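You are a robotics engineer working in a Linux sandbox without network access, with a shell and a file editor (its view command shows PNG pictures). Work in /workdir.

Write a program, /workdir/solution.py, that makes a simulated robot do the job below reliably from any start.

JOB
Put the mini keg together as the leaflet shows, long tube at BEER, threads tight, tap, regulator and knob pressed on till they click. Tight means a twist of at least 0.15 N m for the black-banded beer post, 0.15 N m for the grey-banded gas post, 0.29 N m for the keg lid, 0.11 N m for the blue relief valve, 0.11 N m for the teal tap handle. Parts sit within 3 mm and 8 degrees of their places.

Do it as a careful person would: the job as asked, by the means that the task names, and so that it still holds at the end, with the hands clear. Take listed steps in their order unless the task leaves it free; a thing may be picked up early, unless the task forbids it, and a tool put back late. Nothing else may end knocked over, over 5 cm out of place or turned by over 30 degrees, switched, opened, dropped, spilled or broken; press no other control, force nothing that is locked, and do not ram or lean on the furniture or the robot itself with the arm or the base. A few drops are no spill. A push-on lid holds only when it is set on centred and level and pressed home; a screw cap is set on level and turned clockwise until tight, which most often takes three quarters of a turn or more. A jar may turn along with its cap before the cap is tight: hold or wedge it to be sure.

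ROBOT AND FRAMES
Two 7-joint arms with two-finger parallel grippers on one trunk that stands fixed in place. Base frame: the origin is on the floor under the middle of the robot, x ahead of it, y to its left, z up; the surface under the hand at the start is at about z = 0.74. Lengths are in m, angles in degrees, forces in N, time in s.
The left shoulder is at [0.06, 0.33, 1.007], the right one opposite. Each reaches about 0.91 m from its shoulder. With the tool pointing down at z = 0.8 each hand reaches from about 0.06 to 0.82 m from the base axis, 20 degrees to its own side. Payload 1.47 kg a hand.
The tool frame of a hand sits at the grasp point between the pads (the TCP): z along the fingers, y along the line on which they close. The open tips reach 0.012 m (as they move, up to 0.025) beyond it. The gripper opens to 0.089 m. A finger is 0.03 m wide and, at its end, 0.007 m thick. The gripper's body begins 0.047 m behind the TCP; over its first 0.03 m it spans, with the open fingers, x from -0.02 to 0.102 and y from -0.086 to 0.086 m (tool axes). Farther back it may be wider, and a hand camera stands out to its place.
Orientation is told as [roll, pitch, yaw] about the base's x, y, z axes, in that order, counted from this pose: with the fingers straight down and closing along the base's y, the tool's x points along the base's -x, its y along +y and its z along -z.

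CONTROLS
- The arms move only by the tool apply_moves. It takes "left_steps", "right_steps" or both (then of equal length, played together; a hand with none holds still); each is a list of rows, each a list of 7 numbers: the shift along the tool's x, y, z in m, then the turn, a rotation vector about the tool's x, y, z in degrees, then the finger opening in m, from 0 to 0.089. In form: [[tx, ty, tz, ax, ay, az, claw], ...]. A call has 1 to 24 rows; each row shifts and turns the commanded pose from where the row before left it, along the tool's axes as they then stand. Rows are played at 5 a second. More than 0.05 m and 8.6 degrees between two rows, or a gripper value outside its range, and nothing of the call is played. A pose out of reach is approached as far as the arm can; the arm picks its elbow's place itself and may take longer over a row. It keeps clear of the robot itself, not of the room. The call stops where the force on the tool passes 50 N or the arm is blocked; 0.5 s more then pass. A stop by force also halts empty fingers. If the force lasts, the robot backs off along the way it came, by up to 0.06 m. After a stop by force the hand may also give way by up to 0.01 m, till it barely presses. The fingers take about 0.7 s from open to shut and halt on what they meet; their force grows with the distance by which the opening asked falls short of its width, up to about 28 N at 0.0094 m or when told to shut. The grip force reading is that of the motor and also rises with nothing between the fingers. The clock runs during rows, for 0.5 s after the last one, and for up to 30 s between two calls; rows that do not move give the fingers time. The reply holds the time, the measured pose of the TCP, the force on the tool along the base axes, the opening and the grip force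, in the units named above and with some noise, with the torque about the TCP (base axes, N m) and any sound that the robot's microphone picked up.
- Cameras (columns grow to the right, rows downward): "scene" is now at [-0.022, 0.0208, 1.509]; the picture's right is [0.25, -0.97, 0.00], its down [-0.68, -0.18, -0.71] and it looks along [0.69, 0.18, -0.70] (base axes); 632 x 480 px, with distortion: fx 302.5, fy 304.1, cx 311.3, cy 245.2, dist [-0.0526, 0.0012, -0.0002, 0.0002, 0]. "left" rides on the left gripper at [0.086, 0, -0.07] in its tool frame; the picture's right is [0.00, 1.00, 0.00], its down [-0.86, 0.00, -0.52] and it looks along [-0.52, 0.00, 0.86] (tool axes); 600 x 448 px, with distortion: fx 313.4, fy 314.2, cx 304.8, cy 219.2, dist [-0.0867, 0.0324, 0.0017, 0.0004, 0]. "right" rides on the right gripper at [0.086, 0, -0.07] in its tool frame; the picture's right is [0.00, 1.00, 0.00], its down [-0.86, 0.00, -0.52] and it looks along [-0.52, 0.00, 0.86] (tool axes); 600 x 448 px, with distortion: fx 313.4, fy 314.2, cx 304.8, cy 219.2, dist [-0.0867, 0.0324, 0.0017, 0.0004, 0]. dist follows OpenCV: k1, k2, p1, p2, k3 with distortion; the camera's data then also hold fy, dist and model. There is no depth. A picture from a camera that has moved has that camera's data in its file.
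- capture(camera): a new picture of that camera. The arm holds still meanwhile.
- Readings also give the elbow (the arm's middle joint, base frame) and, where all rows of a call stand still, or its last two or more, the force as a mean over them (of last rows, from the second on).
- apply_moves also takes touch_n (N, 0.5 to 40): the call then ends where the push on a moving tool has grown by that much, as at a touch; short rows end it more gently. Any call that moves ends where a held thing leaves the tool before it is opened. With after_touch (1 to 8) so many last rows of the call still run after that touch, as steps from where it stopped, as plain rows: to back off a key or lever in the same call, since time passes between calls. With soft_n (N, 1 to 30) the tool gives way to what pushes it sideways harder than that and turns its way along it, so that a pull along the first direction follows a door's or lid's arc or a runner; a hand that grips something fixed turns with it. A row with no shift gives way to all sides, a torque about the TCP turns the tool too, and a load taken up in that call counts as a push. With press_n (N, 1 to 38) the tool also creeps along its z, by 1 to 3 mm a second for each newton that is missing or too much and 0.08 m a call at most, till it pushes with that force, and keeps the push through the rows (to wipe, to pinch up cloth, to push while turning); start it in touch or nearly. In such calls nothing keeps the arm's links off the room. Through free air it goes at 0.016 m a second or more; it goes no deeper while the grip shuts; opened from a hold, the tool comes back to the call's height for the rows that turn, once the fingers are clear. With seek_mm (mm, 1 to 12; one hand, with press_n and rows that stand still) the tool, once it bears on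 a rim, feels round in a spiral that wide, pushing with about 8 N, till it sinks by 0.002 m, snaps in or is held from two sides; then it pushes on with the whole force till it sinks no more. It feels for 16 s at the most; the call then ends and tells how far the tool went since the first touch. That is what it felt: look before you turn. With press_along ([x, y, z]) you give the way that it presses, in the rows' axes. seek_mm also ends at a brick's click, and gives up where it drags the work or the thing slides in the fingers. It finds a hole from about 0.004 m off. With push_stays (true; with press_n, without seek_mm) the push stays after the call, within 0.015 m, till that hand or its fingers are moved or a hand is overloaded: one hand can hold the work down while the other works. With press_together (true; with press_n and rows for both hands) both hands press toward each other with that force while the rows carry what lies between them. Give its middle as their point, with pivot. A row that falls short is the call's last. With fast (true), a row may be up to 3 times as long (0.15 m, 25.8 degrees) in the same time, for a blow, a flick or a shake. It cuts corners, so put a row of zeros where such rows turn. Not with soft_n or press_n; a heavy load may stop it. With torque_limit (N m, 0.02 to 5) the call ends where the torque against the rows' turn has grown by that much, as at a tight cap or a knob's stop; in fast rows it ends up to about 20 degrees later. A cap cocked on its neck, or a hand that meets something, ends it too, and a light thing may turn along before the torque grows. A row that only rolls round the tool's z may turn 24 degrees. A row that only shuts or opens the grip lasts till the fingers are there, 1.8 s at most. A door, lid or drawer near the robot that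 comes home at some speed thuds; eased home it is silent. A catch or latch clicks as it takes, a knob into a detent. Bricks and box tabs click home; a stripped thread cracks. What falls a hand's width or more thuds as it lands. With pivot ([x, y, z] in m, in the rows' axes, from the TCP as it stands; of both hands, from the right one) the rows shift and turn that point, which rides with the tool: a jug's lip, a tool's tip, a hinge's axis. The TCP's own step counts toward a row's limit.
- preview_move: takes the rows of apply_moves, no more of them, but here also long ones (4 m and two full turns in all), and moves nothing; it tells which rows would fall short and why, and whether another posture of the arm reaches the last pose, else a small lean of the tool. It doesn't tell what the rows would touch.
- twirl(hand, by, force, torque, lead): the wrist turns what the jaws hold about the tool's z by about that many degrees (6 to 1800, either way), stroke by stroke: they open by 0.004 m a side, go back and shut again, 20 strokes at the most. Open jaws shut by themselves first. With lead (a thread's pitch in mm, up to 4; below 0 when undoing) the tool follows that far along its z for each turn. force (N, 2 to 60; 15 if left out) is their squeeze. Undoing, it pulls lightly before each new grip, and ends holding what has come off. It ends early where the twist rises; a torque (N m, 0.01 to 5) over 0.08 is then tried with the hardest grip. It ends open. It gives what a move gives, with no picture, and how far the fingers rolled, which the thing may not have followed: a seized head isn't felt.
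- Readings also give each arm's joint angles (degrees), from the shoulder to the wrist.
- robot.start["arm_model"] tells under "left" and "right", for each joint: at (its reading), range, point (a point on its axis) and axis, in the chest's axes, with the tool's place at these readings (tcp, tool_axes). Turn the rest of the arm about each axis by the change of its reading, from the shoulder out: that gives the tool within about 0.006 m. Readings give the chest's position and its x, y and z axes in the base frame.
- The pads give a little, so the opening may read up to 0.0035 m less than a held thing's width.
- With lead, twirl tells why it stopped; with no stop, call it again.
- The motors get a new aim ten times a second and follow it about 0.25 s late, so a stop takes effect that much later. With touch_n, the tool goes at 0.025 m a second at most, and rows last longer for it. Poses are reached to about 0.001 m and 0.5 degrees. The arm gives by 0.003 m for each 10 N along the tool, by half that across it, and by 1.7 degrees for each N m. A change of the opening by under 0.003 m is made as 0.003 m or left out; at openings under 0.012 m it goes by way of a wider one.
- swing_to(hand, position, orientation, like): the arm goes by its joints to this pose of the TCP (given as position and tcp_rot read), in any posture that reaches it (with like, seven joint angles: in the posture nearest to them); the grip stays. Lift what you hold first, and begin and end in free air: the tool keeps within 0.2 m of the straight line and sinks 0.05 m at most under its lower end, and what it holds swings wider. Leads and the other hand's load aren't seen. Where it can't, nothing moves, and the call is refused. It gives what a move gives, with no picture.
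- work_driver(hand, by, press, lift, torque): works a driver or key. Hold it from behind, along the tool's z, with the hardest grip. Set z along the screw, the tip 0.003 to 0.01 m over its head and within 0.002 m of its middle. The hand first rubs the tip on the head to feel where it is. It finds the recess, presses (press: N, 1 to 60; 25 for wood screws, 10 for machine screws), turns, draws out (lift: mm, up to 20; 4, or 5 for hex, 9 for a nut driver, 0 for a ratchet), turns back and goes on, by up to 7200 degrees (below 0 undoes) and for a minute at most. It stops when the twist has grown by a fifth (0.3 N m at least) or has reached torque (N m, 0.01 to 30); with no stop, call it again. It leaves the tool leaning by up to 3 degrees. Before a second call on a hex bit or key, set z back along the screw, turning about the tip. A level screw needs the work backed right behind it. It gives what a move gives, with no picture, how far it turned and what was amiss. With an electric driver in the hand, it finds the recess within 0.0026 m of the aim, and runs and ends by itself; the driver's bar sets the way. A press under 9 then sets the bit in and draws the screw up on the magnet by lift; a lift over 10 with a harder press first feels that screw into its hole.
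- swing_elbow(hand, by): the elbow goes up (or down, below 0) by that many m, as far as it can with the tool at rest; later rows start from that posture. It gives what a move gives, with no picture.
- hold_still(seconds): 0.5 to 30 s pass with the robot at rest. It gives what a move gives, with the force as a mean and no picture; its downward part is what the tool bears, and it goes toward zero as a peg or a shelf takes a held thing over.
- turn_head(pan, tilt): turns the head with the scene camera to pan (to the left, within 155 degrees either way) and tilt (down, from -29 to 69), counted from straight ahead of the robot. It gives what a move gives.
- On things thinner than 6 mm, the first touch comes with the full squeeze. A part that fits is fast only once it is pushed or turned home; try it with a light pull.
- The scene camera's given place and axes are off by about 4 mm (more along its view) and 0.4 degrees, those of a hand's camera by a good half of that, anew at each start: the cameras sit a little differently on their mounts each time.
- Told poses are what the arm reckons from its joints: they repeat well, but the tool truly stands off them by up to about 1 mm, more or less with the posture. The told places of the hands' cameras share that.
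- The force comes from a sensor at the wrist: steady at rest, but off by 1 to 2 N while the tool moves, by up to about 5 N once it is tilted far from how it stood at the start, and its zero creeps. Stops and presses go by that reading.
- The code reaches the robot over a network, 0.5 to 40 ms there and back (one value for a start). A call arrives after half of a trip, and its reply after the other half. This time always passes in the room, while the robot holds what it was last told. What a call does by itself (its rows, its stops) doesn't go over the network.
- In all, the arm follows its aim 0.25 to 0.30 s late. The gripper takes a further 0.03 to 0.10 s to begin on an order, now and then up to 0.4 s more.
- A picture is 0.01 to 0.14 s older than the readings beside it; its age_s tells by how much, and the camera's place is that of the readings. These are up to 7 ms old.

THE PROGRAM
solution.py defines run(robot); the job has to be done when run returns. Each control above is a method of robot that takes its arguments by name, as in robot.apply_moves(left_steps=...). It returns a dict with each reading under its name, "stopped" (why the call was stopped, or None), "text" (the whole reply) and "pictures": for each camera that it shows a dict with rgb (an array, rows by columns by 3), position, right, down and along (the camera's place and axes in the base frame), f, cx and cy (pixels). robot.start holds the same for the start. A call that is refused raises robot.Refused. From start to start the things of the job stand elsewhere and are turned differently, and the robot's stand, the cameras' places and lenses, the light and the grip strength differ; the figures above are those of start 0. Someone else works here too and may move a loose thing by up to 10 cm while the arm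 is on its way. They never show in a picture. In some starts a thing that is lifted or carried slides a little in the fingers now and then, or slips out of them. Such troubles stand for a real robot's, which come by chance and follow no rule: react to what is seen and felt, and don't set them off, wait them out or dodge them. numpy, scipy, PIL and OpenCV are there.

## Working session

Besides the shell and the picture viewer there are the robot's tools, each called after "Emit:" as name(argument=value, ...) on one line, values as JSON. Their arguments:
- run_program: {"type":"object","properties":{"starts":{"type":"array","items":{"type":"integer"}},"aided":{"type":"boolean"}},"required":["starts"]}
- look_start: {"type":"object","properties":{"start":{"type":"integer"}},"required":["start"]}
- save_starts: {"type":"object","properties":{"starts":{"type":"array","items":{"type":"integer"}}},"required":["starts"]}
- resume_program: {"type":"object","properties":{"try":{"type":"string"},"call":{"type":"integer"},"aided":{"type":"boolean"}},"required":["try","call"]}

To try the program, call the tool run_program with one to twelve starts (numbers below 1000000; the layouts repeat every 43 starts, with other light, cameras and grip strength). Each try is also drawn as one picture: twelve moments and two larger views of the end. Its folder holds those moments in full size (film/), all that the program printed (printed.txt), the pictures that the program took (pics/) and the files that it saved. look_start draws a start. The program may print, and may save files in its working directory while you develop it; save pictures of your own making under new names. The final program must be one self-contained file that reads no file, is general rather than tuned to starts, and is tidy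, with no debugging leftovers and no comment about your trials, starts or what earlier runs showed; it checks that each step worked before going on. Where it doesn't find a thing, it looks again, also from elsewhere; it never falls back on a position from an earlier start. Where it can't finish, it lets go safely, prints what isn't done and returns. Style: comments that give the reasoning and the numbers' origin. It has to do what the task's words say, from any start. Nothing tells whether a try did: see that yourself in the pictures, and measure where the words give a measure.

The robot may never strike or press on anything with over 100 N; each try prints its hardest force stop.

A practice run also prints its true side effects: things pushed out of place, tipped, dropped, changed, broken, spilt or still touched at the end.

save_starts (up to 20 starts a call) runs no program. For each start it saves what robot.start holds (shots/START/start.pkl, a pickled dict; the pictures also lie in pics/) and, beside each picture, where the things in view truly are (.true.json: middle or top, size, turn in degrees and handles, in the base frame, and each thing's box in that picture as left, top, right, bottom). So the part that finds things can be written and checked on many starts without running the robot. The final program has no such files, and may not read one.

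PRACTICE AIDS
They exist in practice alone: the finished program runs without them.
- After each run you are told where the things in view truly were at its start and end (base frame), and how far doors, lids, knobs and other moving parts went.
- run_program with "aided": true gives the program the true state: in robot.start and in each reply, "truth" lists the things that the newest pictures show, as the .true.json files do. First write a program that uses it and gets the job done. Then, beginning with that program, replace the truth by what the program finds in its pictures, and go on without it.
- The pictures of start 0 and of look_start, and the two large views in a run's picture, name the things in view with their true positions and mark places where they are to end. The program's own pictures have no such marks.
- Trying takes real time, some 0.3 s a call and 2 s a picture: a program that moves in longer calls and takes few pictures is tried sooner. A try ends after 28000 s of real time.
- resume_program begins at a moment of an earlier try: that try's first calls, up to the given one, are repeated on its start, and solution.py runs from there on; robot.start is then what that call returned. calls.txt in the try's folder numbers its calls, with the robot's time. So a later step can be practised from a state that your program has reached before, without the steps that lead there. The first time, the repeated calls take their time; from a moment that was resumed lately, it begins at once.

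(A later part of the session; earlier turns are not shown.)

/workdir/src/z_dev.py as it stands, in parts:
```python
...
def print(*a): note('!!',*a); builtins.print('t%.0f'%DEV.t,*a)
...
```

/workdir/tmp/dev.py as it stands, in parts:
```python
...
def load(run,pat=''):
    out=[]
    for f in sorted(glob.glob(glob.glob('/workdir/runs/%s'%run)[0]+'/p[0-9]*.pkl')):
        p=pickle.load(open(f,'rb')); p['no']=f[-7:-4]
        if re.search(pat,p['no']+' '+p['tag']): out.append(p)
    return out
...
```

```bash
cd /workdir; cat src/g_job.py src/z_dev.py
```

```text
# ---------------------------------------------------------------------------------------------- the work

class Job:
    def __init__(self, robot):
        self.robot = robot
        self.arms = [Arm(robot, "right"), Arm(robot, "left")]
        self.room = Room(self.arms)
        self.keg = self.room.keg
        self.steps = list(STEPS)  # those still to do

    def run(self):
        self.find_keg()
        self.first_look()
        while self.steps:
            self.do(self.steps[0])
            self.steps.pop(0)
        for arm in self.arms:
            self.park(arm)

    def do(self, step):
        for _ in range(6):
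            try:
                return self.mount(step)
            except Mishap as mishap:
                print(f"{step.kind}: {mishap}")
                self.let_go()
                self.survey()
        raise Mishap("too many tries")

    # ------------------------------------------------------------------ getting about

    def fly(self, arm, goal):
        """Goes up, across at the lowest height that leaves 25 mm to everything, and down."""
        arm.raise_elbow()
        start, goal = arm.pose, goal.copy()
        goal[3] = arm.azimuth(goal) + wrap(goal[3] - arm.azimuth(goal))
        stride, turn = (0.04, 8.0) if arm.held else (0.07, 18.0)
        load, most = [arm.held.points()] if arm.held else [], -1
        for height in np.arange(max(start[2], goal[2]), 1.25, 0.015):
            ends = [shifted(pose, (height - pose[2]) * UP) for pose in (start, goal)]
            crossing = arm.within_reach(np.array(ends[:1] + between(*ends, 0.02, 8)))
            room = self.room.clearance(arm.points(crossing, max(arm.gap, arm.claw), load)).min()
            if room > most:
                most, best = room, ends
            if room > 0.025:
                break
        path = []
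        for here, there in zip([start] + best, best + [goal]):
            if abs(there - here).max() > 0.002:
                path += between(here, there, stride, turn) + [there]
        path = arm.within_reach(np.array(path + [goal]))
        if arm.play(path, fast=not arm.held):
            raise Mishap("the arm was stopped on its way")
        if np.linalg.norm(arm.position - path[-1, :3]) > 0.005 or abs(arm.pose - path[-1])[3:].max() > 3:
            arm.call("swing_elbow", hand=arm.side, by=0.3)
            arm.line(path[-1], settle=2)
            if np.linalg.norm(arm.position - path[-1, :3]) > 0.005:
                raise Mishap("the arm fell short")

    def park(self, arm):
        if not arm.parked:
            self.fly(arm, np.array([0.34, 0.58 * arm.sign, 1.1, arm.sign * 30.0, 0]))
            arm.parked = True

    def travel(self, arm, goal):
        for other in self.arms:
            if other is not arm:
                self.park(other)
        self.fly(arm, goal)

    def rise(self, arm, height):
        """Goes straight up, as far as the arm reaches."""
        goal = shifted(arm.pose, height * UP)
        while arm.stretch(goal) > REACH + 0.005 and goal[2] > arm.position[2] + 0.01:
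            goal[2] -= 0.005
        arm.line(goal, stride=0.02)

    def let_go(self):
        for arm in self.arms:
            if not arm.parked:
                arm.held = None
                arm.stay(1, claw=max(arm.claw, arm.gap + 0.012))
                self.rise(arm, 0.04)

    # ------------------------------------------------------------------ looking round

    def find_keg(self):
        """Spots the keg and the leaflet with the head, well enough to steer clear of them."""
        for arm in self.arms:
            arm.claw = 0.0
            self.park(arm)
        self.robot.turn_head(pan=0, tilt=50)
        scene = View(self.robot.capture(camera="scene")["pictures"]["scene"])
        if self.keg.spot(scene) < 0.3:
            raise Mishap("the keg was not seen")
        self.room.leaflet.fit([scene], self.keg.place + [0.22, 0, 0], 0.08, 14)

    def first_look(self):
        """Each hand looks at the keg from three sides, which also tells how its camera sits, and over its half of the table."""
        seen_at, views = self.keg.place.copy(), []
        for arm in self.arms:
            target, close = self.keg.site(MIDDLE, DECK + 0.012), []
            for turn, tilt, height in ((-100, 0, 0.2), (100, 0, 0.2), (0, 20, 0.17)):
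                self.travel(arm, arm.viewpoint(target, arm.azimuth(target) + turn, tilt, height))
                close.append(arm.look())
            self.keg.place, _ = self.keg.fit(close, 0.018, 9)
            wide = self.sweep(arm)
            arm.mount = self.keg.calibrate(close, finger_tip(wide))
            for view in wide:
                view.remount(arm.mount)
            views += close + wide
        # The head sees the leaflet off by as much as the keg.
        self.room.leaflet.fit(views, self.room.leaflet.place + (self.keg.place - seen_at) * [1, 1, 0], 0.008, 2)
        self.room.fence()
        self.take_stock(views)

    def sweep(self, arm):
        """Pictures of the arm's half of the table from four places."""
        views, arm.claw = [], 0.0
        for ahead, aside in ((0.15, 0.13), (0.13, 0.34), (-0.01, 0.34), (-0.04, 0.1)):
            self.travel(arm, arm.viewpoint(self.keg.site(MIDDLE, TABLE) + [ahead, aside * arm.sign, 0], 0.0, 22.0, 0.38))
            views.append(arm.look())
        return views

    def survey(self):
        self.take_stock([view for arm in sorted(self.arms, key=lambda arm: arm.parked) for view in self.sweep(arm)])

    def take_stock(self, views):
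        wanted = [step.kind for step in self.steps]
        spots = self.keg.site(MIDDLE, TABLE) + mesh(around(0.26, 0.004), around(0.48, 0.004), [0])
        spots = spots[(apart(spots, self.keg.place) > 0.105) & (self.room.leaflet.clearance(spots[:, None]) > 0.005)]
        found = []
        for kind in dict.fromkeys(wanted):
            for lift in (IN_STAND[kind] - TABLE, 0) if kind in IN_STAND else (0,):
                found += standing(views, self.keg, kind, spots + lift * UP, 4)
        self.room.loose = []
        for score, piece in sorted(found, key=lambda pair: -pair[0]):
            if score > 0.12 and piece.kind in wanted and all(apart(piece.foot, other.foot) > 0.015 for other in self.room.loose):
                wanted.remove(piece.kind)
                self.room.loose.append(piece)
        self.room.note_stand()

    # ------------------------------------------------------------------ one part

    def mount(self, step):
        arm, hold, heading = self.fetch(step)
        self.seat(arm, hold, step, heading)
        if step.fixing == "screw":
            arm, hold = self.screw(arm, hold, step)
        elif step.fixing == "snap":
            self.snap(arm, hold, step)
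        self.release(arm, hold)
        self.check(arm, step)
        if step.kind != "gasket":
            self.keg.tops[step.site] = (FLANGE, DECK) if "tube" in step.kind else (SHAPES[step.kind], step.home)

    def fetch(self, step):
        """Picks the part up, by way of the table if no one grip serves both ends."""
        for _ in range(6):
            piece = next((piece for piece in self.room.loose if piece.kind == step.kind), None)
            if not piece:
                raise Mishap("it was not found")
            move = self.room.plan(piece, step)
            if not self.approach(move.arm, move.hold, move.pick, piece):
                continue
            self.take(move.arm, move.hold, piece)
            if move.goal.foot[2] > TABLE + 0.02:
                return move.arm, move.hold, move.place[3]
            self.put_down(move)
        raise Mishap("it could not be fetched")

    def approach(self, arm, hold, pose, piece):
        """Looks at the part from just over it and lowers the open fingers round it.
        Tells False instead if it stands elsewhere than planned for."""
        arm.claw = hold.opening
        self.travel(arm, shifted(pose, hold.rise * UP))
        found = self.confirm(arm.look(), piece)
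        turned = 0 if piece.nose is None else wrap(bearing(found.nose) - bearing(piece.nose))
        moved = apart(found.foot, piece.foot)
        piece.foot, piece.nose = found.foot, found.nose
        if moved > 0.005 or abs(turned) > 10:
            return False
        pose = hold.poses(piece.foot, np.array([arm.pose[3] + turned]))[0]
        above = shifted(pose, (hold.rise - 0.01) * UP)
        if arm.play(between(arm.pose, above, 0.005, 5) + between(above, pose, 0.005, 5) + [pose], touch_n=5):
            raise Mishap("the fingers met something on the way down")
        return True

    def take(self, arm, hold, piece):
        arm.stay(1, claw=0.0)
        if abs(arm.gap - hold.width) > 0.004:
            raise Mishap(f"the fingers shut to {arm.gap / MM:.0f} mm")
        # The pads have drawn it to their middle; along them it is where it was seen.
        taken = piece.moved(arm.axes.T, -arm.axes.T @ arm.position)
        taken.foot[1] = hold.piece.foot[1]
        arm.held = hold.piece = taken
        self.room.loose.remove(piece)
        self.rise(arm, 0.035)

    def confirm(self, view, piece):
        score, found = refit([view], self.keg, piece, 0.008)
        if score < 0.15:
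            raise Mishap("it is no longer where it was")
        return found

    def put_down(self, move):
        arm = move.arm
        self.fly(arm, shifted(move.place, 0.02 * UP))
        arm.lower(0.025, 2.5)
        self.room.loose.append(arm.load)
        self.room.loose[-1].foot[2], self.room.loose[-1].axis = TABLE, UP
        self.release(arm, move.hold)

    def release(self, arm, hold):
        arm.held = None
        arm.stay(1, claw=hold.opening - 0.004)
        self.rise(arm, hold.rise)

    def hover(self, arm, hold, step, heading):
        """Holds the part off to the side of its place as the camera sees it, so that both show."""
        pose = hold.poses(self.keg.site(step.site, step.entry), np.array([heading]))[0]
        sight = unit(hold.piece.foot - CAMERA)
        aside = axes_of(pose) @ np.cross(sight, [0, 1, 0]) * (min(self.keg.tops[step.site][0].radius, 0.023) + max(hold.piece.shape.radius, 0.014))
        if step.kind == "long tube":  # its end has to show against bare steel: behind the port, away from the labels
            aside = 0.022 * level(heading + 90)
            aside *= np.sign(aside @ (self.keg.site(MIDDLE, 0) + 0.07 * level(self.keg.place[2]) - pose[:3]))
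        self.fly(arm, shifted(pose, aside + (0.008 + max(0, -aside[2])) * UP))

    def sight(self, arm, hold, step):
        """Measures the part in the hand and its place on the keg in one picture, so that the camera's errors cancel."""
        view = arm.look()
        arm.held = hold.piece = in_hand(view, hold.piece)
        view.hide(arm.load.points())
        place, fit = self.keg.fit([view], 0.0045, 0)
        if fit < 0.2:
            raise Mishap("the keg is no longer where it was")
        self.keg.place = place
        shape, z = self.keg.tops[step.site]
        foot, fit = locate(view, shape, self.keg.site(step.site, z), 0.0014)
        return (foot + self.keg.site(step.site, z)) / 2 if fit > 0.25 else self.keg.site(step.site, z)

    def seat(self, arm, hold, step, heading):
        """Sets the part on its place, and a threaded one into its thread. After a miss it looks anew, and
        from the third try on it aims round the place."""
        for attempt, miss in enumerate([np.zeros(3)] * 2 + list(2.5 * MM * level(np.array([0, 180, 90, 270.0]) + heading))):
            self.hover(arm, hold, step, heading)
            target = self.sight(arm, hold, step) + miss
            if self.set_on(arm, hold, step, target, attempt > 0):
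                if step.fixing != "screw" or self.catch_thread(arm, hold, step):
                    return
            arm.stay(1, claw=0.0)
            self.rise(arm, step.entry + 0.006 - arm.load.foot[2])
        raise Mishap("it would not go on")

    def set_on(self, arm, hold, step, target, wary):
        """Lowers the part until it touches, and tells by the depth whether it went in."""
        heading = arm.pose[3]
        if step.kind in NOSES:
            heading += wrap(hold.heading(self.room.goal(step).nose) - heading)
        rest = self.room.goal(step).foot[2]
        over = hold.poses(at_height(target, step.entry + 0.004), np.array([heading]))[0]
        beside = shifted(over, max(0, arm.pose[2] - over[2]) * UP)
        arm.play(between(arm.pose, beside, 0.02, 7) + between(beside, over, 0.01, 7) + [over])
        if step.kind == "long tube":
            # Too long a lever to push or feel round with. Once its tip is in, it goes down along its own axis.
            if not arm.lower(0.012, 3):
                axis = arm.load.axis
                arm.line(shifted(arm.pose, axis * (rest - arm.load.foot[2]) / axis[2]), 0.005, touch_n=8)
        else:
            # A push slides it in over the chamfers; from farther off it has to feel for the hole.
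            arm.lower(step.entry + 0.004 - rest + (0.004 if step.fixing else 0.001), 7)
            if arm.load.foot[2] > rest + 0.003 or (wary and step.fixing == "screw"):
                arm.press(8, seek_mm=4)
        return arm.load.foot[2] < rest + 0.003

    def snap(self, arm, hold, step):
        """Presses the part down until it clicks; if it slides in the pads, with the finger tips on its top."""
        if arm.press(26):
            return
        self.release(arm, hold)
        top = self.keg.site(step.site, step.rest + hold.piece.shape.height + 0.004)
        heading, tilt = arm.pose[3:]
        corner = np.array([-0.015 * np.clip(tilt / 5, -1, 1), 0, tip_depth(0)])
        arm.stay(1, claw=0.0)
        arm.line(np.array([*top - tool_axes(heading, tilt) @ corner, heading, tilt]), stride=0.01)
        if not (arm.lower(0.009, 2.5) and arm.press(28)):
            raise Mishap("it did not click")

    def catch_thread(self, arm, hold, step):
        """Gives the part its first stroke, and tells by a light pull whether the thread holds it."""
        foot = arm.load.foot
        _, low = self.room.swing(arm, hold, foot, arm.pose[3])
        arm.stay(1, claw=arm.gap - 0.005)
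        self.stroke(arm, hold, step, foot, low, 0.07)
        down = arm.pose
        caught = arm.line(shifted(down, 0.005 * UP), 0.002, touch_n=4) is not None
        arm.line(down)
        return caught

    def regrip(self, arm, hold, step, foot):
        """Changes to the hand and the grip that turn the part best: upright, only the last joint has to move."""
        better, grip = self.room.turner(step.kind, foot, arm, hold)
        if grip is not hold:
            piece, (high, _) = Piece(step.kind, foot), self.room.swing(better, grip, foot)
            heading = high - (high - arm.pose[3]) % 60 if "post" in step.kind else high
            self.release(arm, hold)
            if not any(self.approach(better, grip, grip.poses(piece.foot, np.array([heading]))[0], piece) for _ in range(2)):
                raise Mishap("it was not found again on the keg")
            foot[:] = piece.foot
        return better, grip

    def screw(self, arm, hold, step):
        """Turns the part clockwise stroke by stroke, fast and with a light grip until the twist rises."""
        foot, turned, width = arm.load.foot, 0.0, arm.gap
        arm.held = None
        arm, hold = self.regrip(arm, hold, step, foot)
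        high, low = self.room.swing(arm, hold, foot, arm.pose[3])
        while turned < 2400:
            if arm.pose[3] < low + 40:
                back = high - arm.pose[3]
                back -= back % 60 if "post" in step.kind else 0  # by whole flats of the hexagon
                if back < 30:
                    raise Mishap("there is no room to turn it")
                arm.stay(1, claw=width + 0.01)
                headings = arm.pose[3] + np.linspace(0, back, 1 + int(np.ceil(back / 20)))
                arm.play(hold.poses(foot, np.append(headings[1:], [headings[-1]] * 2)), fast=True)
            arm.stay(1, claw=width - 0.004)
            start = arm.pose[3]
            if self.stroke(arm, hold, step, foot, low, 0.07) and arm.pose[3] > low + 25:
                if self.tighten(arm, hold, step, foot, low, width):
                    return arm, hold
            turned += max(start - arm.pose[3], 10)
        raise Mishap("it does not get tight")

    def stroke(self, arm, hold, step, foot, low, limit, stride=None):
        """Turns down to that heading, following the thread. Tells whether the twist stopped it."""
        start, stride = arm.pose[3], stride or (23.5 if abs(hold.tilt) < 2 else 12)
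        headings = np.linspace(start, low, 1 + max(1, int(np.ceil((start - low) / stride))))[1:]
        feet = foot - np.outer(np.minimum((start - headings) / 360 * step.pitch, max(0, foot[2] - step.home)), UP)
        stopped = arm.play(hold.poses(feet, headings), torque_limit=limit, fast=stride > 8.5)
        foot[2] -= min((start - arm.pose[3]) / 360 * step.pitch, max(0, foot[2] - step.home))
        return stopped is not None

    def tighten(self, arm, hold, step, foot, low, width):
        """Turns slowly with the hardest grip until the twist stops it. That stop lets the wind-up go, so the
        last degrees go one by one, with the twist read at rest. Tells whether it reached 1.3 times what is
        asked, or, where the pads slip before that, at least 1.1 times."""
        arm.stay(1, claw=width + 0.008)
        slack, most = arm.twist(foot), 0.0
        arm.stay(1, claw=0.0)
        if not self.stroke(arm, hold, step, foot, max(low + 12, arm.pose[3] - 48), 1.4 * step.twist, 2.0):
            return False
        for _ in range(12):
            most = max(most, arm.twist(foot) - slack)
            if most > 1.3 * step.twist:
                return True
            arm.play(hold.poses(foot, np.array([arm.pose[3] - 1.0])))
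        return most > 1.1 * step.twist

    def check(self, arm, step):
        arm.look()


def run(robot):
    job = Job(robot)
    try:
        job.run()
    except Mishap as mishap:
        job.let_go()
        print(f"Not finished ({mishap}); left to do:", ", ".join(step.kind for step in job.steps))


# ============================== development only ==============================
import re, pickle, time, traceback, builtins, os
np.set_printoptions(precision=4, suppress=True, linewidth=200)
NAMES={'long dip tube':'long tube','short dip tube':'short tube','poppet':'poppet','grey-banded gas post':'gas post','black-banded beer post':'beer post','lid gasket':'gasket','keg lid':'lid','blue relief valve':'valve','black beer tap':'tap','grey gas regulator':'regulator','teal tap handle':'handle','yellow pressure knob':'knob'}
class DEV: job=None; n=0; calls=0; t=0; tag=''; truth=None; T={}; log=None; cheat=False
def note(*a):
    if DEV.log is None: DEV.log=open('log.txt','w')
    builtins.print(*a,file=DEV.log,flush=True)
def print(*a): note('!!',*a); builtins.print('t%.0f'%DEV.t,*a)
def truefoot(t):
    n=NAMES[t['name']]; c=np.array(t['centre']); off={'tap':0.016,'regulator':0.0045}.get(n,0)
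    return at_height(c-off*level(np.array(t['yaw']-90.)),t['foot_top_z'][0])
class Spy:
    def __init__(s,r): s.r=r; s.start=r.start; s.Refused=r.Refused; s.last=r.start
    def __getattr__(s,name):
        def f(**k):
            out=getattr(s.r,name)(**k); DEV.calls+=1
            if name=='capture':
                c=k['camera']; p=dict(out['pictures'][c]); DEV.n+=1; DEV.truth=out.get('truth'); j=DEV.job
                a=[a for a in j.arms if a.side==c]
                fr=[f.name for f in traceback.extract_stack()[:-1] if f.name not in('look','f','wrapped')][-1]
                p.update(cam=c,tag=fr+' '+(j.steps[0].kind if j.steps else ''),truth=DEV.truth,call=DEV.calls,read={kk:v for kk,v in {**s.last,**out}.items() if kk not in('pictures','truth')},
                         keg=j.keg.place.copy(),todo=len(j.steps),leaflet=j.room.leaflet.place.copy(),mount=a[0].mount.copy() if a else None,
                         held=a and a[0].held and (a[0].held.kind,a[0].held.foot.copy(),a[0].held.axis.copy(),a[0].held.nose),
                         loose=[(q.kind,q.foot.copy(),q.axis.copy(),q.nose) for q in j.room.loose])
                pickle.dump(p,open('p%03d.pkl'%DEV.n,'wb')); note('#%d   pic %03d %s'%(DEV.calls,DEV.n,p['tag']))
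                for t in DEV.truth or []:
                    if t['name'] in NAMES and a and a[0].held and NAMES[t['name']]==a[0].held.kind and np.linalg.norm(np.array(t['centre'])-a[0].load.middle)<0.04:
                        note('      in hand true-believed (heading frame)',(tool_axes(a[0].pose[3],0.).T@(truefoot(t)+UP*a[0].held.shape.height/2-a[0].load.middle)*[1000,1000,-1000]).round(1),'tilt',t['tilt'],'nose',None if a[0].held.nose is None else wrap(t['yaw']-90-bearing(a[0].load.nose)).round())
                return out
            s.last=out; DEV.t=out['t']; h=k.get('hand') or ('left' if 'left_steps' in k else 'right')
            extra=[l for l in out['text'].split('\n') if not l.startswith(('left','right','chest','head','t:','truth','stopped'))]
            R=Rotation.from_euler('xyz',out[h+'_tcp_rot'],degrees=True).as_matrix()*[-1,1,-1]
            fr=[f.name for f in traceback.extract_stack()[:-1] if f.name not in('call','send','play','line','stay','f','wrapped')][-1]
            note('#%d t%.1f %s %s n%d'%(DEV.calls,out['t'],h[0],fr if name=='apply_moves' else name,len(k.get(h+'_steps',[]))),','.join('%s=%s'%(kk[:6],np.round(np.array(v,float),2)) for kk,v in k.items() if 'steps' not in kk and kk!='hand' and v is not False),
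                 '%.4f %.4f %.4f'%tuple(out[h+'_position']),'h%.1f t%.1f'%(wrap(bearing(R[:,1])+90),np.degrees(np.arctan2(R[2,0],-R[2,2]))),'F%.1f,%.1f,%.1f'%tuple(out[h+'_contact_force']),'T%.2f,%.2f,%.2f'%tuple(out[h+'_wrist_torque']) if fr in('tighten','press','stroke') else '','g%.1f/%.0f'%(out[h+'_finger_gap']*1000,out[h+'_gripper_force']),
                 'q3=%.0f q7=%.0f'%(out[h+'_joint angles'][2],out[h+'_joint angles'][6]),re.sub(r' \(\w+ hand\)|stopped in |the force on the tool changed by as much as was asked|; the commanded.*','',out['stopped'] or '')[:110],*[e[:200] for e in extra])
            return out
        return f
def true_pieces(truth):
    return [(Piece(NAMES[t['name']],truefoot(t),UP,level(t['yaw']-90.) if NAMES[t['name']] in NOSES else None),t) for t in truth or [] if t['name'] in NAMES]
def wrap_method(cls,name,after=None,before=None):
    old=getattr(cls,name)
    def wrapped(self,*a,**k):
        if before: before(self,*a)
        r=old(self,*a,**k)
        if after:
            o=after(self,r,*a)
            if o is not None: r=o
        return r
    setattr(cls,name,wrapped)
_look=Arm.look
def look(self):
    v=_look(self); v.truth=DEV.truth; return v
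Arm.look=look
def after_stock(job,r,views):
    T={}
    for v in views:
        for p,t in true_pieces(v.truth): T[(p.kind,tuple(t['centre']))]=(p,t)
    want=[s.kind for s in job.steps]; good=[]
    for p,t in T.values():
        if p.kind not in want or (apart(p.foot,job.keg.place)<0.08 and p.foot[2]>0.76): continue
        m=[q for q in job.room.loose if q.kind==p.kind and np.linalg.norm(q.middle-p.middle)<0.006 and (p.nose is None or p.nose@q.nose>0.96)]
        if t['tilt']>5: print('LYING',p.kind,t['centre'],t['tilt'],t['yaw'])
        elif not m and not DEV.cheat: print('MISSED',p.kind,(p.foot-job.keg.site(0,0)).round(3))
        if t['tilt']<=5: good.append(m[0] if m else p)
    if T and DEV.cheat: job.room.loose=good; job.room.note_stand()
    note('stock',[(q.kind,q.foot.round(3).tolist()) for q in job.room.loose],'keg',job.keg.place,'leaflet',job.room.leaflet.place)
_stock=Job.take_stock
def take_stock(job,views):
    if not DEV.cheat: _stock(job,views)
    else: job.room.loose=[]
    after_stock(job,None,views)
Job.take_stock=take_stock
def before_survey(job):
    DEV.surveys=getattr(DEV,'surveys',0)+1
    if DEV.surveys>DEV.most: raise RuntimeError('dev stop')
DEV.most=6
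wrap_method(Job,'survey',None,before_survey)
wrap_method(Job,'catch_thread',lambda j,r,*a: note('      CAUGHT',r))
wrap_method(Job,'tighten',lambda j,r,arm,hold,step,foot,*a: note('      TIGHT',r,step.kind,'%.3f'%arm.twist(foot)))
_do=Job.do
def do(job,step):
    if DEV.cheat and getattr(DEV,'skip',None) and step.site in DEV.skip and step.kind in ('tap','regulator','handle','knob','valve'): return print('SKIP',step.kind)
    try: _do(job,step)
    except Skip:
        print('SKIP',step.kind)
        if step.kind in('gas post','beer post','lid','tap','regulator'): DEV.skip=getattr(DEV,'skip',[])+[step.site]
Job.do=do
class Skip(Exception): pass
def before_fetch(job,step):
    if DEV.cheat and not any(p.kind==step.kind for p in job.room.loose): raise Skip
wrap_method(Job,'fetch',None,before_fetch)
_confirm=Job.confirm
def confirm(job,view,piece):
    try: return _confirm(job,view,piece)
    except Mishap:
        c=[(p,t) for p,t in true_pieces(view.truth) if p.kind==piece.kind]
        print('CONFIRM FAILED',piece.kind,piece.foot.round(3),[(p.foot.round(3),t['tilt']) for p,t in c])
        c=[p for p,t in c if t['tilt']<5 and apart(p.foot,piece.foot)<0.12]
        if DEV.cheat and c: return min(c,key=lambda p:apart(p.foot,piece.foot))
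        raise
Job.confirm=confirm
def after_confirm(job,r,view,piece):
    c=[(p,t) for p,t in true_pieces(view.truth) if p.kind==piece.kind]
    if c:
        p,t=min(c,key=lambda c:apart(c[0].foot,piece.foot)); note('      confirm err',((r.foot-p.foot)*1000).round(1),'nose',None if p.nose is None else wrap(bearing(r.nose)-bearing(p.nose)).round(),'moved',(apart(p.foot,piece.foot)*1000).round())
        if DEV.cheat and (apart(r.foot,p.foot)>0.003 or (p.nose is not None and p.nose@r.nose<0.99)): print('BAD CONFIRM',p.kind); return p
wrap_method(Job,'confirm',after_confirm)
def after_plan(room,m,piece,step): note('== plan',piece.kind,m.arm.side,'cost %.1f tilt %.0f width %.0f'%(m.cost,m.hold.tilt,m.hold.width*1000),'pick',m.pick,'place',m.place)
wrap_method(Room,'plan',after_plan)
def before_set(job,r,arm,hold,step,*a): note('      SET',r,'aim err',((DEV.target-arm.load.foot)*1000).round(1)[:2],'heading frame',(tool_axes(arm.pose[3],0.).T@(DEV.target-arm.load.foot)*1000).round(1)[:2],'foot z %.4f'%arm.load.foot[2])
wrap_method(Job,'set_on',before_set)
def before_sight(job,arm,hold,step): DEV.f0=hold.piece.foot.copy(); DEV.k0=job.keg.place.copy()
def after_sight(job,r,arm,hold,step): DEV.target=r; note('      sight: in hand moved',((hold.piece.foot-DEV.f0)*1000).round(1),'lean %.1f %.1f'%(hold.tilt-arm.pose[4],np.degrees(hold.piece.axis[1])),'keg moved',((job.keg.place-DEV.k0)*1000).round(1),'site',((r-job.keg.site(step.site,r[2]))*1000).round(1))
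wrap_method(Job,'sight',after_sight,before_sight)
def after_check(job,r,arm,step):
    for p,t in true_pieces(DEV.truth):
        if p.kind==step.kind and apart(p.foot,job.keg.site(step.site,0))<0.04:
            e=(p.foot-job.keg.site(step.site,step.home))*1000; note('      CHECK',step.kind,e.round(1),'tilt',t['tilt'],'yaw',t['yaw'])
            if abs(e[2])>1.6: print('NOT HOME',step.kind,e.round(1))
wrap_method(Job,'check',after_check)
_init=Job.__init__
def init(self,robot): _init(self,robot); DEV.job=self
Job.__init__=init
_run=run
def run(robot):
    t0=time.time(); DEV.cheat=CHEAT
    try: _run(Spy(robot))
    except Exception: note(traceback.format_exc()); builtins.print(traceback.format_exc()[-400:] if 'dev stop' not in traceback.format_exc() else 'dev stop')
    builtins.print('real %.0f cpu %.0f'%(time.time()-t0,time.process_time()))
```

```bash
cd /workdir; cat tmp/dev.py tmp/ed.py tmp/t15.py tmp/sel.py; ls runs | tail -20; ls runs/024_start21 | head -20; df -h . | tail -1
```

```text
import pickle,glob,sys,re,time
for _f in sorted(glob.glob('/workdir/src/[a-y]*_*.py')): exec(open(_f).read())
np.set_printoptions(precision=4,suppress=True,linewidth=200)
NAMES={'long dip tube':'long tube','short dip tube':'short tube','poppet':'poppet','grey-banded gas post':'gas post','black-banded beer post':'beer post','lid gasket':'gasket','keg lid':'lid','blue relief valve':'valve','black beer tap':'tap','grey gas regulator':'regulator','teal tap handle':'handle','yellow pressure knob':'knob'}
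def load(run,pat=''):
    out=[]
    for f in sorted(glob.glob(glob.glob('/workdir/runs/%s'%run)[0]+'/p[0-9]*.pkl')):
        p=pickle.load(open(f,'rb')); p['no']=f[-7:-4]
        if re.search(pat,p['no']+' '+p['tag']): out.append(p)
    return out
def truefoot(t):
    n=NAMES[t['name']]; c=np.array(t['centre']); off={'tap':0.016,'regulator':0.0045}.get(n,0)
    return at_height(c-off*level(np.array(t['yaw']-90.)),t['foot_top_z'][0])
def crop(v,shape,foot,axis=UP,size=260,half=None,draw=True,label=''):
    axis=np.array(axis,float); mid=foot+axis*shape.height/2; c=v.project(mid); d=np.linalg.norm(mid-v.position)
    half=half or 1.25*np.hypot(shape.radius,shape.height/2)/d*v.focal[0]+4; k=size/2/half
    M=np.array([[k,0,size/2-k*c[0]],[0,k,size/2-k*c[1]]]); im=cv2.warpAffine(v.rgb,M,(size,size),flags=cv2.INTER_CUBIC)
    im=(255*np.clip(im/max(np.percentile(im,98),60),0,1)**0.8).astype(np.uint8)
    if draw:
      for idx,fr,(P,T,*_) in v.frames(shape,foot[None],axis[None],True):
        for q in v.project(foot+P@fr[0]): cv2.circle(im,tuple(int(x) for x in np.round(16*(k*(q-c)+size/2))),8,(255,0,255),-1,cv2.LINE_AA,4)
    cv2.putText(im,label,(2,12),0,0.4,(255,255,0)); return im
def sheet(ims,cols,name='a'):
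    ims=list(ims)
    while len(ims)%cols: ims.append(ims[0]*0)
    cv2.imwrite('/workdir/tmp/%s.png'%name,np.vstack([np.hstack(ims[i:i+cols]) for i in range(0,len(ims),cols)])[...,::-1])
def local(v,shape,foot,r=0.008,axis=UP):
    for rad,st,fine in ((r,0.0007,False),(0.0012,0.0003,True),(0.0003,0.0001,True)):
        F=foot+square_grid(rad,st); s,_=v.match(shape,F,axis,fine); foot=F[s.argmax()]
    return foot,s.max()
def kegtruth(ps):
    for p in ps:
        for t in p['truth'] or []:
            if t['name']=='mini keg': return np.array([*t['centre'][:2],0.9])
def calib(ps,k,shapes=None,verbose=False):
    vs=[View(p) for p in ps]; S=shapes or (PORT,NECK,PORT); mount=np.zeros(6); kp=np.array([k[0],k[1],0.])
    pts=lambda kp:[np.array([kp[0],kp[1],0.9])+s*0.068*level(np.array(90+kp[2])) for s in (-1,0,1)]
    for it in range(2):
        obs=[]
        for v in vs:
            v.remount(mount)
            for i,(sh,f) in enumerate(zip(S,pts(kp))):
                g,s=local(v,sh,f,0.009 if it==0 else 0.002); px=v.project(g+UP*sh.height)
                if s>0.25 and 10<px[0]<590 and 10<px[1]<(270 if abs(px[0]-300)<60 else 330): obs.append((v,i,px,s))
        def res(x):
            r=[]
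            for v,i,px,s in obs:
                v.remount(x[:6]); r+=list((v.project(pts(x[6:])[i]+UP*S[i].height)-px)/0.5)
            return np.r_[r,x[:3]/0.003,x[3:6]/0.005]
        o=least_squares(res,np.r_[mount,kp],x_scale=[.001]*8+[.1],loss='soft_l1'); mount,kp=o.x[:6],o.x[6:]
    r=res(o.x)[:-6]*0.5
    if verbose: print('mount',mount*1000,'keg',(kp[:2]-k[:2])*1000,'%.2f'%kp[2],'n',len(obs),'rms %.2f'%r.std(),'s',np.round([o_[3] for o_ in obs],2))
    return mount,kp,vs
def frame_of(rpy): return Rotation.from_euler('xyz', rpy, degrees=True).as_matrix() @ np.diag([-1.,1,-1])
def handview(p,m):
    r=p['read']; h=p['cam']; R=frame_of(r[h+'_tcp_rot']); v=View(p,m,(np.array(r[h+"_position"]),R))
    for b in finger_boxes(r[h+'_finger_gap']): v.hide(corners(b+np.array([[-1],[1]])*0.001)@R.T+r[h+'_position'])
    return v
def alltruth(ps):
    T={}
    for p in ps:
        for t in p['truth']:
            if t['name'] in NAMES: T[(t['name'],tuple(t['centre']))]=t
    return list(T.values())
def keg_at(p):
    k=Keg(); k.place=p['keg'].copy()
    for st in STEPS[:len(STEPS)-p['todo']]:
        if st.kind!='gasket': k.tops[st.site]=(FLANGE,DECK) if 'tube' in st.kind else (SHAPES[st.kind],st.home)
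    return k
def overlay(v,items,c,half,size=400,label='',gamma=0.7):
    k=size/2/half; M=np.array([[k,0,size/2-k*c[0]],[0,k,size/2-k*c[1]]]); im=cv2.warpAffine(v.rgb,M,(size,size),flags=cv2.INTER_CUBIC)
    im=(255*np.clip(im/max(np.percentile(im,98),60),0,1)**gamma).astype(np.uint8)
    for shape,foot,axis,*col in items:
      for idx,fr,(P,T,*_) in v.frames(shape,foot[None],np.array(axis)[None],True):
        for q in v.project(foot+P@fr[0]): cv2.circle(im,tuple(int(x) for x in np.round(16*(k*(q-c)+size/2))),8,col[0] if col else (255,0,255),-1,cv2.LINE_AA,4)
    cv2.putText(im,label,(2,12),0,0.45,(255,255,0)); return im

def recal(run,ps=None):
    """mounts as the present code would find them"""
    import os
    f='/workdir/tmp/mount_%s.pkl'%run
    if os.path.exists(f): return pickle.load(open(f,'rb'))
    ps=ps or load(run); out={}
    for side in('right','left'):
        mine=[p for p in ps if p['cam']==side][:7]; vs=[handview(p,np.zeros(6)) for p in mine]; k=Keg(); k.place=mine[3]['keg'].copy()
        out[side]=k.calibrate(vs[:3],finger_tip(vs[3:])); out[side+'keg']=k.place
    pickle.dump(out,open(f,'wb')); return out
def sub(f,a,b,cnt=1):
    f='/workdir/src/'+f; s=open(f).read(); assert a in s,(f,a); open(f,'w').write(s.replace(a,b,cnt))
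def cut(f,a,b,new):
    """replace from the start of a up to the start of b"""
    f='/workdir/src/'+f; s=open(f).read(); i=s.index(a); j=s.index(b,i+1) if b else len(s); open(f,'w').write(s[:i]+new+s[j:])
exec(open('/workdir/tmp/dev.py').read())
sys.path.insert(0,'tmp'); from lay import things
class R: pass
for st in range(int(sys.argv[1]),int(sys.argv[2])):
    T=things(st); k=[t for t in T if t['name']=='mini keg']
    if not k: continue
    r=R(); r.start=pickle.load(open('shots/%d/start.pkl'%st,'rb')); arms=[Arm(r,'right'),Arm(r,'left')]
    room=Room(arms); room.keg.place=np.array([*k[0]['centre'][:2],0.]); room.fence()
    f=room.leaflet.fit([View(r.start['pictures']['scene'])],room.keg.place+[0.215,0,0],0.064,12); L='L%.2f%s'%(f,(room.leaflet.place-room.keg.place).round(3))
    for t in T:
        if t['name'] in NAMES and not t['tilt']: n=NAMES[t['name']]; room.loose.append(Piece(n,truefoot(t),UP,level(t['yaw']-90.) if n in NOSES else None))
    room.note_stand(); out=[]; t0=time.time()
    for step in STEPS:
        c=[p for p in room.loose if p.kind==step.kind]
        if c:
            try:
                m=room.plan(c[0],step); s='%s:%s%.0f/%.1f'%(step.kind[:6],m.arm.side[0],m.hold.tilt,m.cost)+('p' if m.hold.width<0.009 else '')+('*' if m.goal.foot[2]<0.75 else '')
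                if step.fixing=='screw': s+='(%s)'%','.join('%.0f'%-np.diff(room.swing(a,Hold(step.kind,0),room.goal(step).foot))[0] for a in arms)
                (m.cost>5 or '*' in s) and out.append(s+str((c[0].foot-room.keg.site(0,0))[:2]))
            except Mishap as e: out.append('!!%s %s nose %s'%(e,(c[0].foot-room.keg.site(0,0))[:2],c[0].nose is not None and bearing(c[0].nose).round()))
            room.loose.remove(c[0])
        if step.kind!='gasket': room.keg.tops[step.site]=(FLANGE,DECK) if 'tube' in step.kind else (SHAPES[step.kind],step.home)
    print(st,L,room.keg.place[:2],'%.0fs'%(time.time()-t0),' '.join(out))
import pickle,numpy as np,sys,glob,cv2,re
d,pat=sys.argv[1:3]; cols=int(sys.argv[3]) if len(sys.argv)>3 else 4; sc=float(sys.argv[4]) if len(sys.argv)>4 else 0.75
crop=list(map(int,sys.argv[5].split(','))) if len(sys.argv)>5 else None
d=glob.glob('/workdir/runs/%s*'%d)[0]
ims=[]
for f in sorted(glob.glob(d+'/p[0-9]*.pkl')):
    p=pickle.load(open(f,'rb'))
    if re.search(pat,f[-7:-4]+' '+p['tag']):
        im=p['rgb'][:448,:600]
        if crop: im=im[crop[1]:crop[3],crop[0]:crop[2]]
        im=cv2.resize(im,None,fx=sc,fy=sc,interpolation=cv2.INTER_AREA if sc<1 else cv2.INTER_CUBIC); cv2.putText(im,f[-7:-4]+' '+p['cam'][0]+' '+p['tag'],(3,12),0,0.45,(255,255,0)); ims.append(im)
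while len(ims)%cols: ims.append(ims[0]*0)
cv2.imwrite('/workdir/tmp/a.png',np.vstack([np.hstack(ims[i:i+cols]) for i in range(0,len(ims),cols)])[...,::-1])
015_start9
016_start2
017_start0
017_start14
018_start14
019_start14
020_start14
021_start14
022_start0
022_start14
023_start0
023_start14
024_start11
024_start2
024_start21
024_start26
024_start27
024_start5
024_start6
024_start9
calls.txt
film
film.png
log.txt
p001.pkl
p002.pkl
p003.pkl
p004.pkl
p005.pkl
p006.pkl
p007.pkl
p008.pkl
p009.pkl
p010.pkl
p011.pkl
p012.pkl
p013.pkl
p014.pkl
p015.pkl
p016.pkl
/dev/vda        252G  3.2G   79G   4% /
```

```bash
cd /workdir; cp -r src src_v24; python3 - <<'E'
import pickle
s=pickle.load(open('shots/0/start.pkl','rb'))
m=s['arm_model']['right']
for j in (m['joints'] if isinstance(m,dict) and 'joints' in m else m): print(j if not isinstance(m,dict) or 'joints' in m else (j,m[j]))
E
for s in 2 21 9; do grep -n "stock" runs/024_start$s/log.txt | head -1 | cut -c1-900; done; grep -n "gasket" runs/024_start2/log.txt | head
```

```text
('at', [26.6, -4.05, 4.18, 110.04, 0.3, 74.02, -149.31])
('range', [[-175.0, 175.0], [-116.0, 118.0], [-175.0, 175.0], [-3.0, 181.0], [-175.0, 175.0], [-95.0, 178.0], [-175.0, 175.0]])
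('point', [[0.06, -0.33, 0.0], [0.06, -0.33, 0.0], [0.0415, -0.3393, 0.2923], [0.0865, -0.3125, 0.296], [0.3878, -0.1332, 0.2761], [0.3878, -0.1332, 0.2761], [0.4531, -0.0944, 0.1791]])
('axis', [[0.0, 0.0, 1.0], [-0.4478, 0.8942, 0.0], [-0.0632, -0.0316, 0.9975], [-0.5116, 0.8592, -0.0052], [0.8267, 0.4906, -0.2755], [-0.5103, 0.86, -0.0001], [-0.0002, -0.0002, -1.0]])
('slides', [False, False, False, False, False, False, False])
('tcp', [0.4531, -0.0944, 0.0293])
('tool_axes', [[-1.0, 0.0, 0.0002], [0.0, 1.0, -0.0002], [-0.0002, -0.0002, -1.0]])
35:stock [('long tube', [0.696, 0.306, 0.748]), ('poppet', [0.678, 0.212, 0.76]), ('short tube', [0.667, 0.102, 0.74]), ('poppet', [0.669, 0.165, 0.76]), ('gasket', [0.562, 0.207, 0.74]), ('beer post', [0.814, 0.259, 0.74]), ('tap', [0.741, -0.215, 0.74]), ('gas post', [0.554, 0.106, 0.74]), ('regulator', [0.715, -0.396, 0.74]), ('lid', [0.621, -0.209, 0.74]), ('valve', [0.48, 0.003, 0.74]), ('handle', [0.457, -0.095, 0.74]), ('knob', [0.527, -0.414, 0.74])] keg [ 0.651  -0.0491  0.1051] leaflet [ 0.8457  0.0024 -7.    ]
39:stock [('long tube', [0.577, 0.458, 0.748]), ('poppet', [0.591, 0.363, 0.76]), ('short tube', [0.524, 0.248, 0.74]), ('poppet', [0.598, 0.315, 0.76]), ('gasket', [0.464, 0.35, 0.74]), ('beer post', [0.646, 0.235, 0.74]), ('tap', [0.599, -0.057, 0.74]), ('gas post', [0.704, 0.096, 0.74]), ('regulator', [0.615, -0.232, 0.74]), ('lid', [0.427, -0.078, 0.74]), ('valve', [0.507, -0.066, 0.74]), ('handle', [0.359, 0.079, 0.74]), ('knob', [0.427, -0.22, 0.74])] keg [0.5507 0.101  0.0055] leaflet [0.7642 0.11   0.5   ]
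34:stock [('long tube', [0.726, 0.241, 0.748]), ('poppet', [0.731, 0.145, 0.76]), ('short tube', [0.696, 0.124, 0.74]), ('poppet', [0.733, 0.097, 0.76]), ('gasket', [0.604, 0.139, 0.74]), ('beer post', [0.53, 0.067, 0.74]), ('tap', [0.702, -0.254, 0.74]), ('gas post', [0.515, -0.075, 0.74]), ('regulator', [0.772, -0.37, 0.74]), ('lid', [0.573, -0.285, 0.74]), ('valve', [0.777, 0.03, 0.74]), ('handle', [0.507, -0.402, 0.74]), ('knob', [0.564, -0.412, 0.74])] keg [ 0.6508 -0.1002 -0.1352] leaflet [ 0.8626 -0.1922  0.75  ]
35:stock [('long tube', [0.696, 0.306, 0.748]), ('poppet', [0.678, 0.212, 0.76]), ('short tube', [0.667, 0.102, 0.74]), ('poppet', [0.669, 0.165, 0.76]), ('gasket', [0.562, 0.207, 0.74]), ('beer post', [0.814, 0.259, 0.74]), ('tap', [0.741, -0.215, 0.74]), ('gas post', [0.554, 0.106, 0.74]), ('regulator', [0.715, -0.396, 0.74]), ('lid', [0.621, -0.209, 0.74]), ('valve', [0.48, 0.003, 0.74]), ('handle', [0.457, -0.095, 0.74]), ('knob', [0.527, -0.414, 0.74])] keg [ 0.651  -0.0491  0.1051] leaflet [ 0.8457  0.0024 -7.    ]
204:stock [('gasket', [0.562, 0.207, 0.74]), ('tap', [0.741, -0.215, 0.74]), ('regulator', [0.715, -0.396, 0.74]), ('lid', [0.621, -0.209, 0.74]), ('valve', [0.48, 0.003, 0.74]), ('handle', [0.457, -0.095, 0.74]), ('knob', [0.527, -0.414, 0.74])] keg [ 0.6516 -0.0476  0.1051] leaflet [ 0.8457  0.0024 -7.    ]
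206:== plan gasket right cost 3.2 tilt 0 width 10 pick [  0.541    0.1949   0.7658 120.       0.    ] place [ 0.6306 -0.0355  0.9428 60.      0.    ]
209:#163   pic 042 approach gasket
215:#168   pic 043 sight gasket
223:#173   pic 044 check gasket
224:      CHECK gasket [-2.1 -1.7 -3. ] tilt 17 yaw -119.0
225:!! NOT HOME gasket [-2.1 -1.7 -3. ]
```

```bash
cd /workdir; grep -n "tighten\|TIGHT" runs/024_start2/log.txt | sed -n 1,60p | cut -c1-170
```

```text
155:#121 t201.5 l tighten n1  0.6511 0.0183 0.9352 h-77.1 t-0.0 F-0.6,0.9,-0.7 T-0.14,-0.07,0.00 g31.9/0 q3=15 q7=-44 
156:#122 t202.6 l tighten n1  0.6509 0.0181 0.9352 h-77.4 t-0.0 F-1.0,1.0,-0.5 T-0.17,-0.04,-0.19 g24.3/28 q3=15 q7=-45 
158:      TIGHT True gas post 0.214
261:#202 t327.9 r tighten n1  0.6539 -0.0567 0.9315 h132.3 t-0.4 F-0.5,0.2,-0.1 T-0.04,-0.07,-0.01 g65.5/0 q3=41 q7=-94 
262:#203 t329.5 r tighten n1  0.6539 -0.0567 0.9316 h132.3 t-0.4 F-2.0,-1.2,0.4 T0.25,-0.35,0.04 g56.8/28 q3=41 q7=-94 
264:      TIGHT False lid -0.057
271:#211 t349.0 r tighten n1  0.6564 -0.0647 0.9303 h153.3 t-0.4 F-0.6,0.1,-0.2 T-0.01,-0.10,0.00 g65.5/0 q3=42 q7=-115 
272:#212 t350.5 r tighten n1  0.6563 -0.0651 0.9305 h153.3 t-0.4 F-1.3,-0.7,0.6 T-0.12,-0.01,0.01 g54.3/28 q3=42 q7=-115 
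274:#214 t352.2 r tighten n1  0.6564 -0.0645 0.9327 h149.4 t-0.7 F0.8,-15.7,2.1 T-0.49,0.08,0.37 g54.0/28 q3=41 q7=-111 
275:#215 t353.0 r tighten n1  0.6526 -0.0450 0.9308 h148.3 t0.1 F6.2,-4.0,-3.0 T-0.06,-0.25,0.05 g54.0/27 q3=42 q7=-109 
276:#216 t353.7 r tighten n1  0.6516 -0.0460 0.9315 h147.4 t0.1 F8.6,4.6,-6.0 T-0.03,-0.35,-0.18 g54.0/27 q3=42 q7=-108 
277:#217 t354.4 r tighten n1  0.6516 -0.0503 0.9330 h146.4 t0.3 F7.9,7.2,-5.5 T0.11,-0.30,-0.29 g53.6/27 q3=42 q7=-107 
278:#218 t355.2 r tighten n1  0.6525 -0.0527 0.9328 h145.5 t-0.0 F7.7,7.5,-5.3 T0.13,-0.29,-0.31 g53.6/27 q3=41 q7=-107 
279:#219 t355.9 r tighten n1  0.6532 -0.0542 0.9325 h144.3 t-0.1 F8.4,5.9,-5.2 T0.04,-0.24,-0.28 g53.6/27 q3=41 q7=-106 
280:#220 t356.6 r tighten n1  0.6541 -0.0555 0.9322 h143.2 t-0.3 F9.2,4.0,-5.0 T0.01,-0.24,-0.28 g53.6/27 q3=40 q7=-105 
281:#221 t357.4 r tighten n1  0.6537 -0.0557 0.9322 h142.2 t-0.2 F9.8,1.4,-4.0 T-0.25,-0.21,-0.14 g53.6/27 q3=40 q7=-104 
282:#222 t358.1 r tighten n1  0.6537 -0.0554 0.9319 h141.2 t-0.1 F9.8,-2.1,-3.7 T-0.27,-0.14,-0.08 g53.6/27 q3=40 q7=-103 
283:#223 t358.8 r tighten n1  0.6516 -0.0506 0.9328 h140.2 t-0.0 F9.5,2.0,-4.1 T-0.29,-0.12,-0.15 g53.6/26 q3=40 q7=-102 
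284:#224 t359.5 r tighten n1  0.6519 -0.0499 0.9321 h139.3 t0.4 F9.4,3.1,-4.6 T-0.09,-0.18,-0.22 g53.6/27 q3=40 q7=-101 
285:#225 t360.3 r tighten n1  0.6513 -0.0509 0.9323 h138.5 t0.3 F7.9,5.8,-3.6 T-0.13,-0.12,-0.23 g53.6/27 q3=40 q7=-100 
286:      TIGHT False lid 0.253
289:#228 t364.8 r tighten n1  0.6513 -0.0603 0.9313 h113.2 t-0.5 F-0.4,0.1,-0.2 T-0.01,-0.06,-0.01 g65.5/0 q3=35 q7=-77 
290:#229 t365.9 r tighten n1  0.6535 -0.0694 0.9329 h111.7 t-0.9 F-2.2,-9.8,2.9 T-0.14,0.12,-0.51 g22.0/28 q3=34 q7=-76 
292:#231 t367.9 r tighten n1  0.6533 -0.0536 0.9326 h108.1 t-0.3 F-2.7,-2.8,0.0 T0.01,-0.35,0.46 g10.4/28 q3=34 q7=-72 
293:#232 t368.7 r tighten n1  0.6534 -0.0536 0.9326 h107.6 t-0.3 F-0.9,-4.0,1.0 T-0.01,-0.32,0.88 g10.4/27 q3=34 q7=-71 
294:#233 t369.4 r tighten n1  0.6536 -0.0536 0.9326 h107.1 t-0.3 F-0.9,-4.6,1.0 T0.07,-0.29,1.16 g10.4/28 q3=33 q7=-71 
295:#234 t370.1 r tighten n1  0.6538 -0.0535 0.9328 h106.5 t-0.2 F-0.7,-4.3,1.8 T-0.22,-0.12,1.41 g10.4/28 q3=33 q7=-70 
296:#235 t370.8 r tighten n1  0.6529 -0.0534 0.9327 h105.6 t-0.2 F1.0,-3.6,0.8 T-0.22,-0.05,1.34 g10.4/28 q3=33 q7=-69 
297:#236 t371.6 r tighten n1  0.6520 -0.0525 0.9326 h104.4 t-0.1 F-0.6,-3.2,0.5 T-0.31,-0.38,1.23 g10.4/28 q3=33 q7=-68 
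298:#237 t372.3 r tighten n1  0.6517 -0.0521 0.9326 h103.6 t-0.1 F-1.9,-4.0,1.7 T-0.22,-0.28,1.43 g10.8/28 q3=33 q7=-68 
299:#238 t373.0 r tighten n1  0.6511 -0.0507 0.9329 h102.0 t-0.0 F-5.9,-3.3,2.1 T-0.20,-0.32,1.17 g10.8/28 q3=33 q7=-66 
300:#239 t373.8 r tighten n1  0.6512 -0.0507 0.9329 h101.9 t-0.0 F-6.0,-0.5,3.6 T-0.32,0.22,1.17 g10.8/28 q3=33 q7=-66 
301:#240 t374.5 r tighten n1  0.6520 -0.0504 0.9327 h100.5 t0.1 F-5.9,2.3,4.8 T-0.42,0.21,1.13 g10.8/28 q3=32 q7=-64 
302:#241 t375.2 r tighten n1  0.6524 -0.0506 0.9327 h99.7 t0.2 F-5.4,5.6,4.9 T-0.33,0.04,1.09 g10.8/28 q3=32 q7=-64 
303:#242 t375.9 r tighten n1  0.6534 -0.0515 0.9327 h98.1 t0.2 F-2.0,8.3,4.4 T-0.29,0.02,0.86 g10.8/28 q3=32 q7=-62 
304:      TIGHT False lid -0.868
307:#245 t379.5 r tighten n1  0.6561 -0.0649 0.9295 h61.3 t-0.5 F-0.6,0.2,-0.4 T-0.02,-0.09,-0.01 g65.9/0 q3=21 q7=-30 
308:#246 t380.6 r tighten n1  0.6598 -0.0678 0.9307 h61.0 t-0.6 F5.9,-1.5,0.9 T-0.09,-0.23,0.03 g27.6/28 q3=21 q7=-30 
310:      TIGHT False lid -0.241
313:#250 t392.1 r tighten n1  0.6547 -0.0671 0.9292 h7.1 t-0.3 F1.1,-4.3,-1.9 T-0.09,-0.12,-0.01 g65.9/0 q3=11 q7=21 
314:#251 t393.2 r tighten n1  0.6544 -0.0642 0.9331 h7.4 t-0.1 F0.6,-1.3,2.9 T-0.08,-0.07,0.01 g23.9/29 q3=12 q7=21 
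316:#253 t396.9 r tighten n1  0.6559 -0.0646 0.9330 h-3.0 t0.1 F-6.0,-13.1,4.2 T-0.19,0.04,0.28 g24.3/28 q3=9 q7=31 
317:#254 t397.6 r tighten n1  0.6539 -0.0513 0.9333 h-4.5 t0.5 F-0.8,-9.5,3.0 T-0.38,-0.14,0.15 g24.3/28 q3=9 q7=33 
318:#255 t398.3 r tighten n1  0.6540 -0.0516 0.9334 h-5.0 t0.3 F2.0,-8.9,2.7 T-0.33,-0.37,0.45 g24.3/27 q3=9 q7=33 
319:#256 t399.0 r tighten n1  0.6540 -0.0518 0.9334 h-5.6 t0.4 F3.2,-7.5,4.1 T-0.43,-0.44,0.47 g24.3/28 q3=9 q7=34 
320:#257 t399.8 r tighten n1  0.6542 -0.0522 0.9336 h-7.0 t0.4 F7.7,-5.6,3.8 T-0.36,-0.51,0.36 g24.3/28 q3=9 q7=35 
321:#258 t400.5 r tighten n1  0.6538 -0.0525 0.9335 h-7.9 t0.1 F9.4,-5.2,5.0 T-0.31,-0.68,0.46 g24.3/28 q3=9 q7=36 
322:#259 t401.2 r tighten n1  0.6535 -0.0530 0.9334 h-9.1 t0.1 F9.7,-5.3,5.6 T-0.32,-0.66,0.43 g24.3/28 q3=9 q7=37 
323:#260 t401.9 r tighten n1  0.6533 -0.0533 0.9335 h-10.1 t0.2 F9.7,-5.4,5.6 T-0.31,-0.51,0.32 g24.3/28 q3=8 q7=38 
324:#261 t402.7 r tighten n1  0.6531 -0.0534 0.9336 h-10.9 t0.1 F10.3,-6.3,6.5 T-0.41,-0.65,0.42 g24.3/28 q3=8 q7=39 
325:#262 t403.4 r tighten n1  0.6529 -0.0538 0.9336 h-12.2 t0.2 F10.0,-6.6,6.3 T-0.38,-0.71,0.40 g24.3/28 q3=8 q7=40 
326:#263 t404.1 r tighten n1  0.6530 -0.0542 0.9336 h-13.0 t0.1 F6.3,-8.3,8.5 T-0.37,-0.62,0.44 g24.3/28 q3=8 q7=41 
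327:#264 t405.0 r tighten n1  0.6529 -0.0545 0.9336 h-14.0 t-0.0 F5.7,-9.3,9.0 T-0.52,-0.64,0.45 g24.3/28 q3=8 q7=42 
328:      TIGHT False lid -0.458
331:#267 t408.2 r tighten n1  0.6507 -0.0501 0.9306 h-28.1 t-1.6 F-0.5,0.1,-0.2 T-0.02,-0.08,-0.01 g66.3/0 q3=6 q7=54 
332:#268 t409.3 r tighten n1  0.6503 -0.0574 0.9338 h-28.0 t-1.4 F-7.1,-9.9,5.6 T-0.26,0.03,0.13 g25.3/28 q3=5 q7=54 
334:      TIGHT False lid -0.223
```

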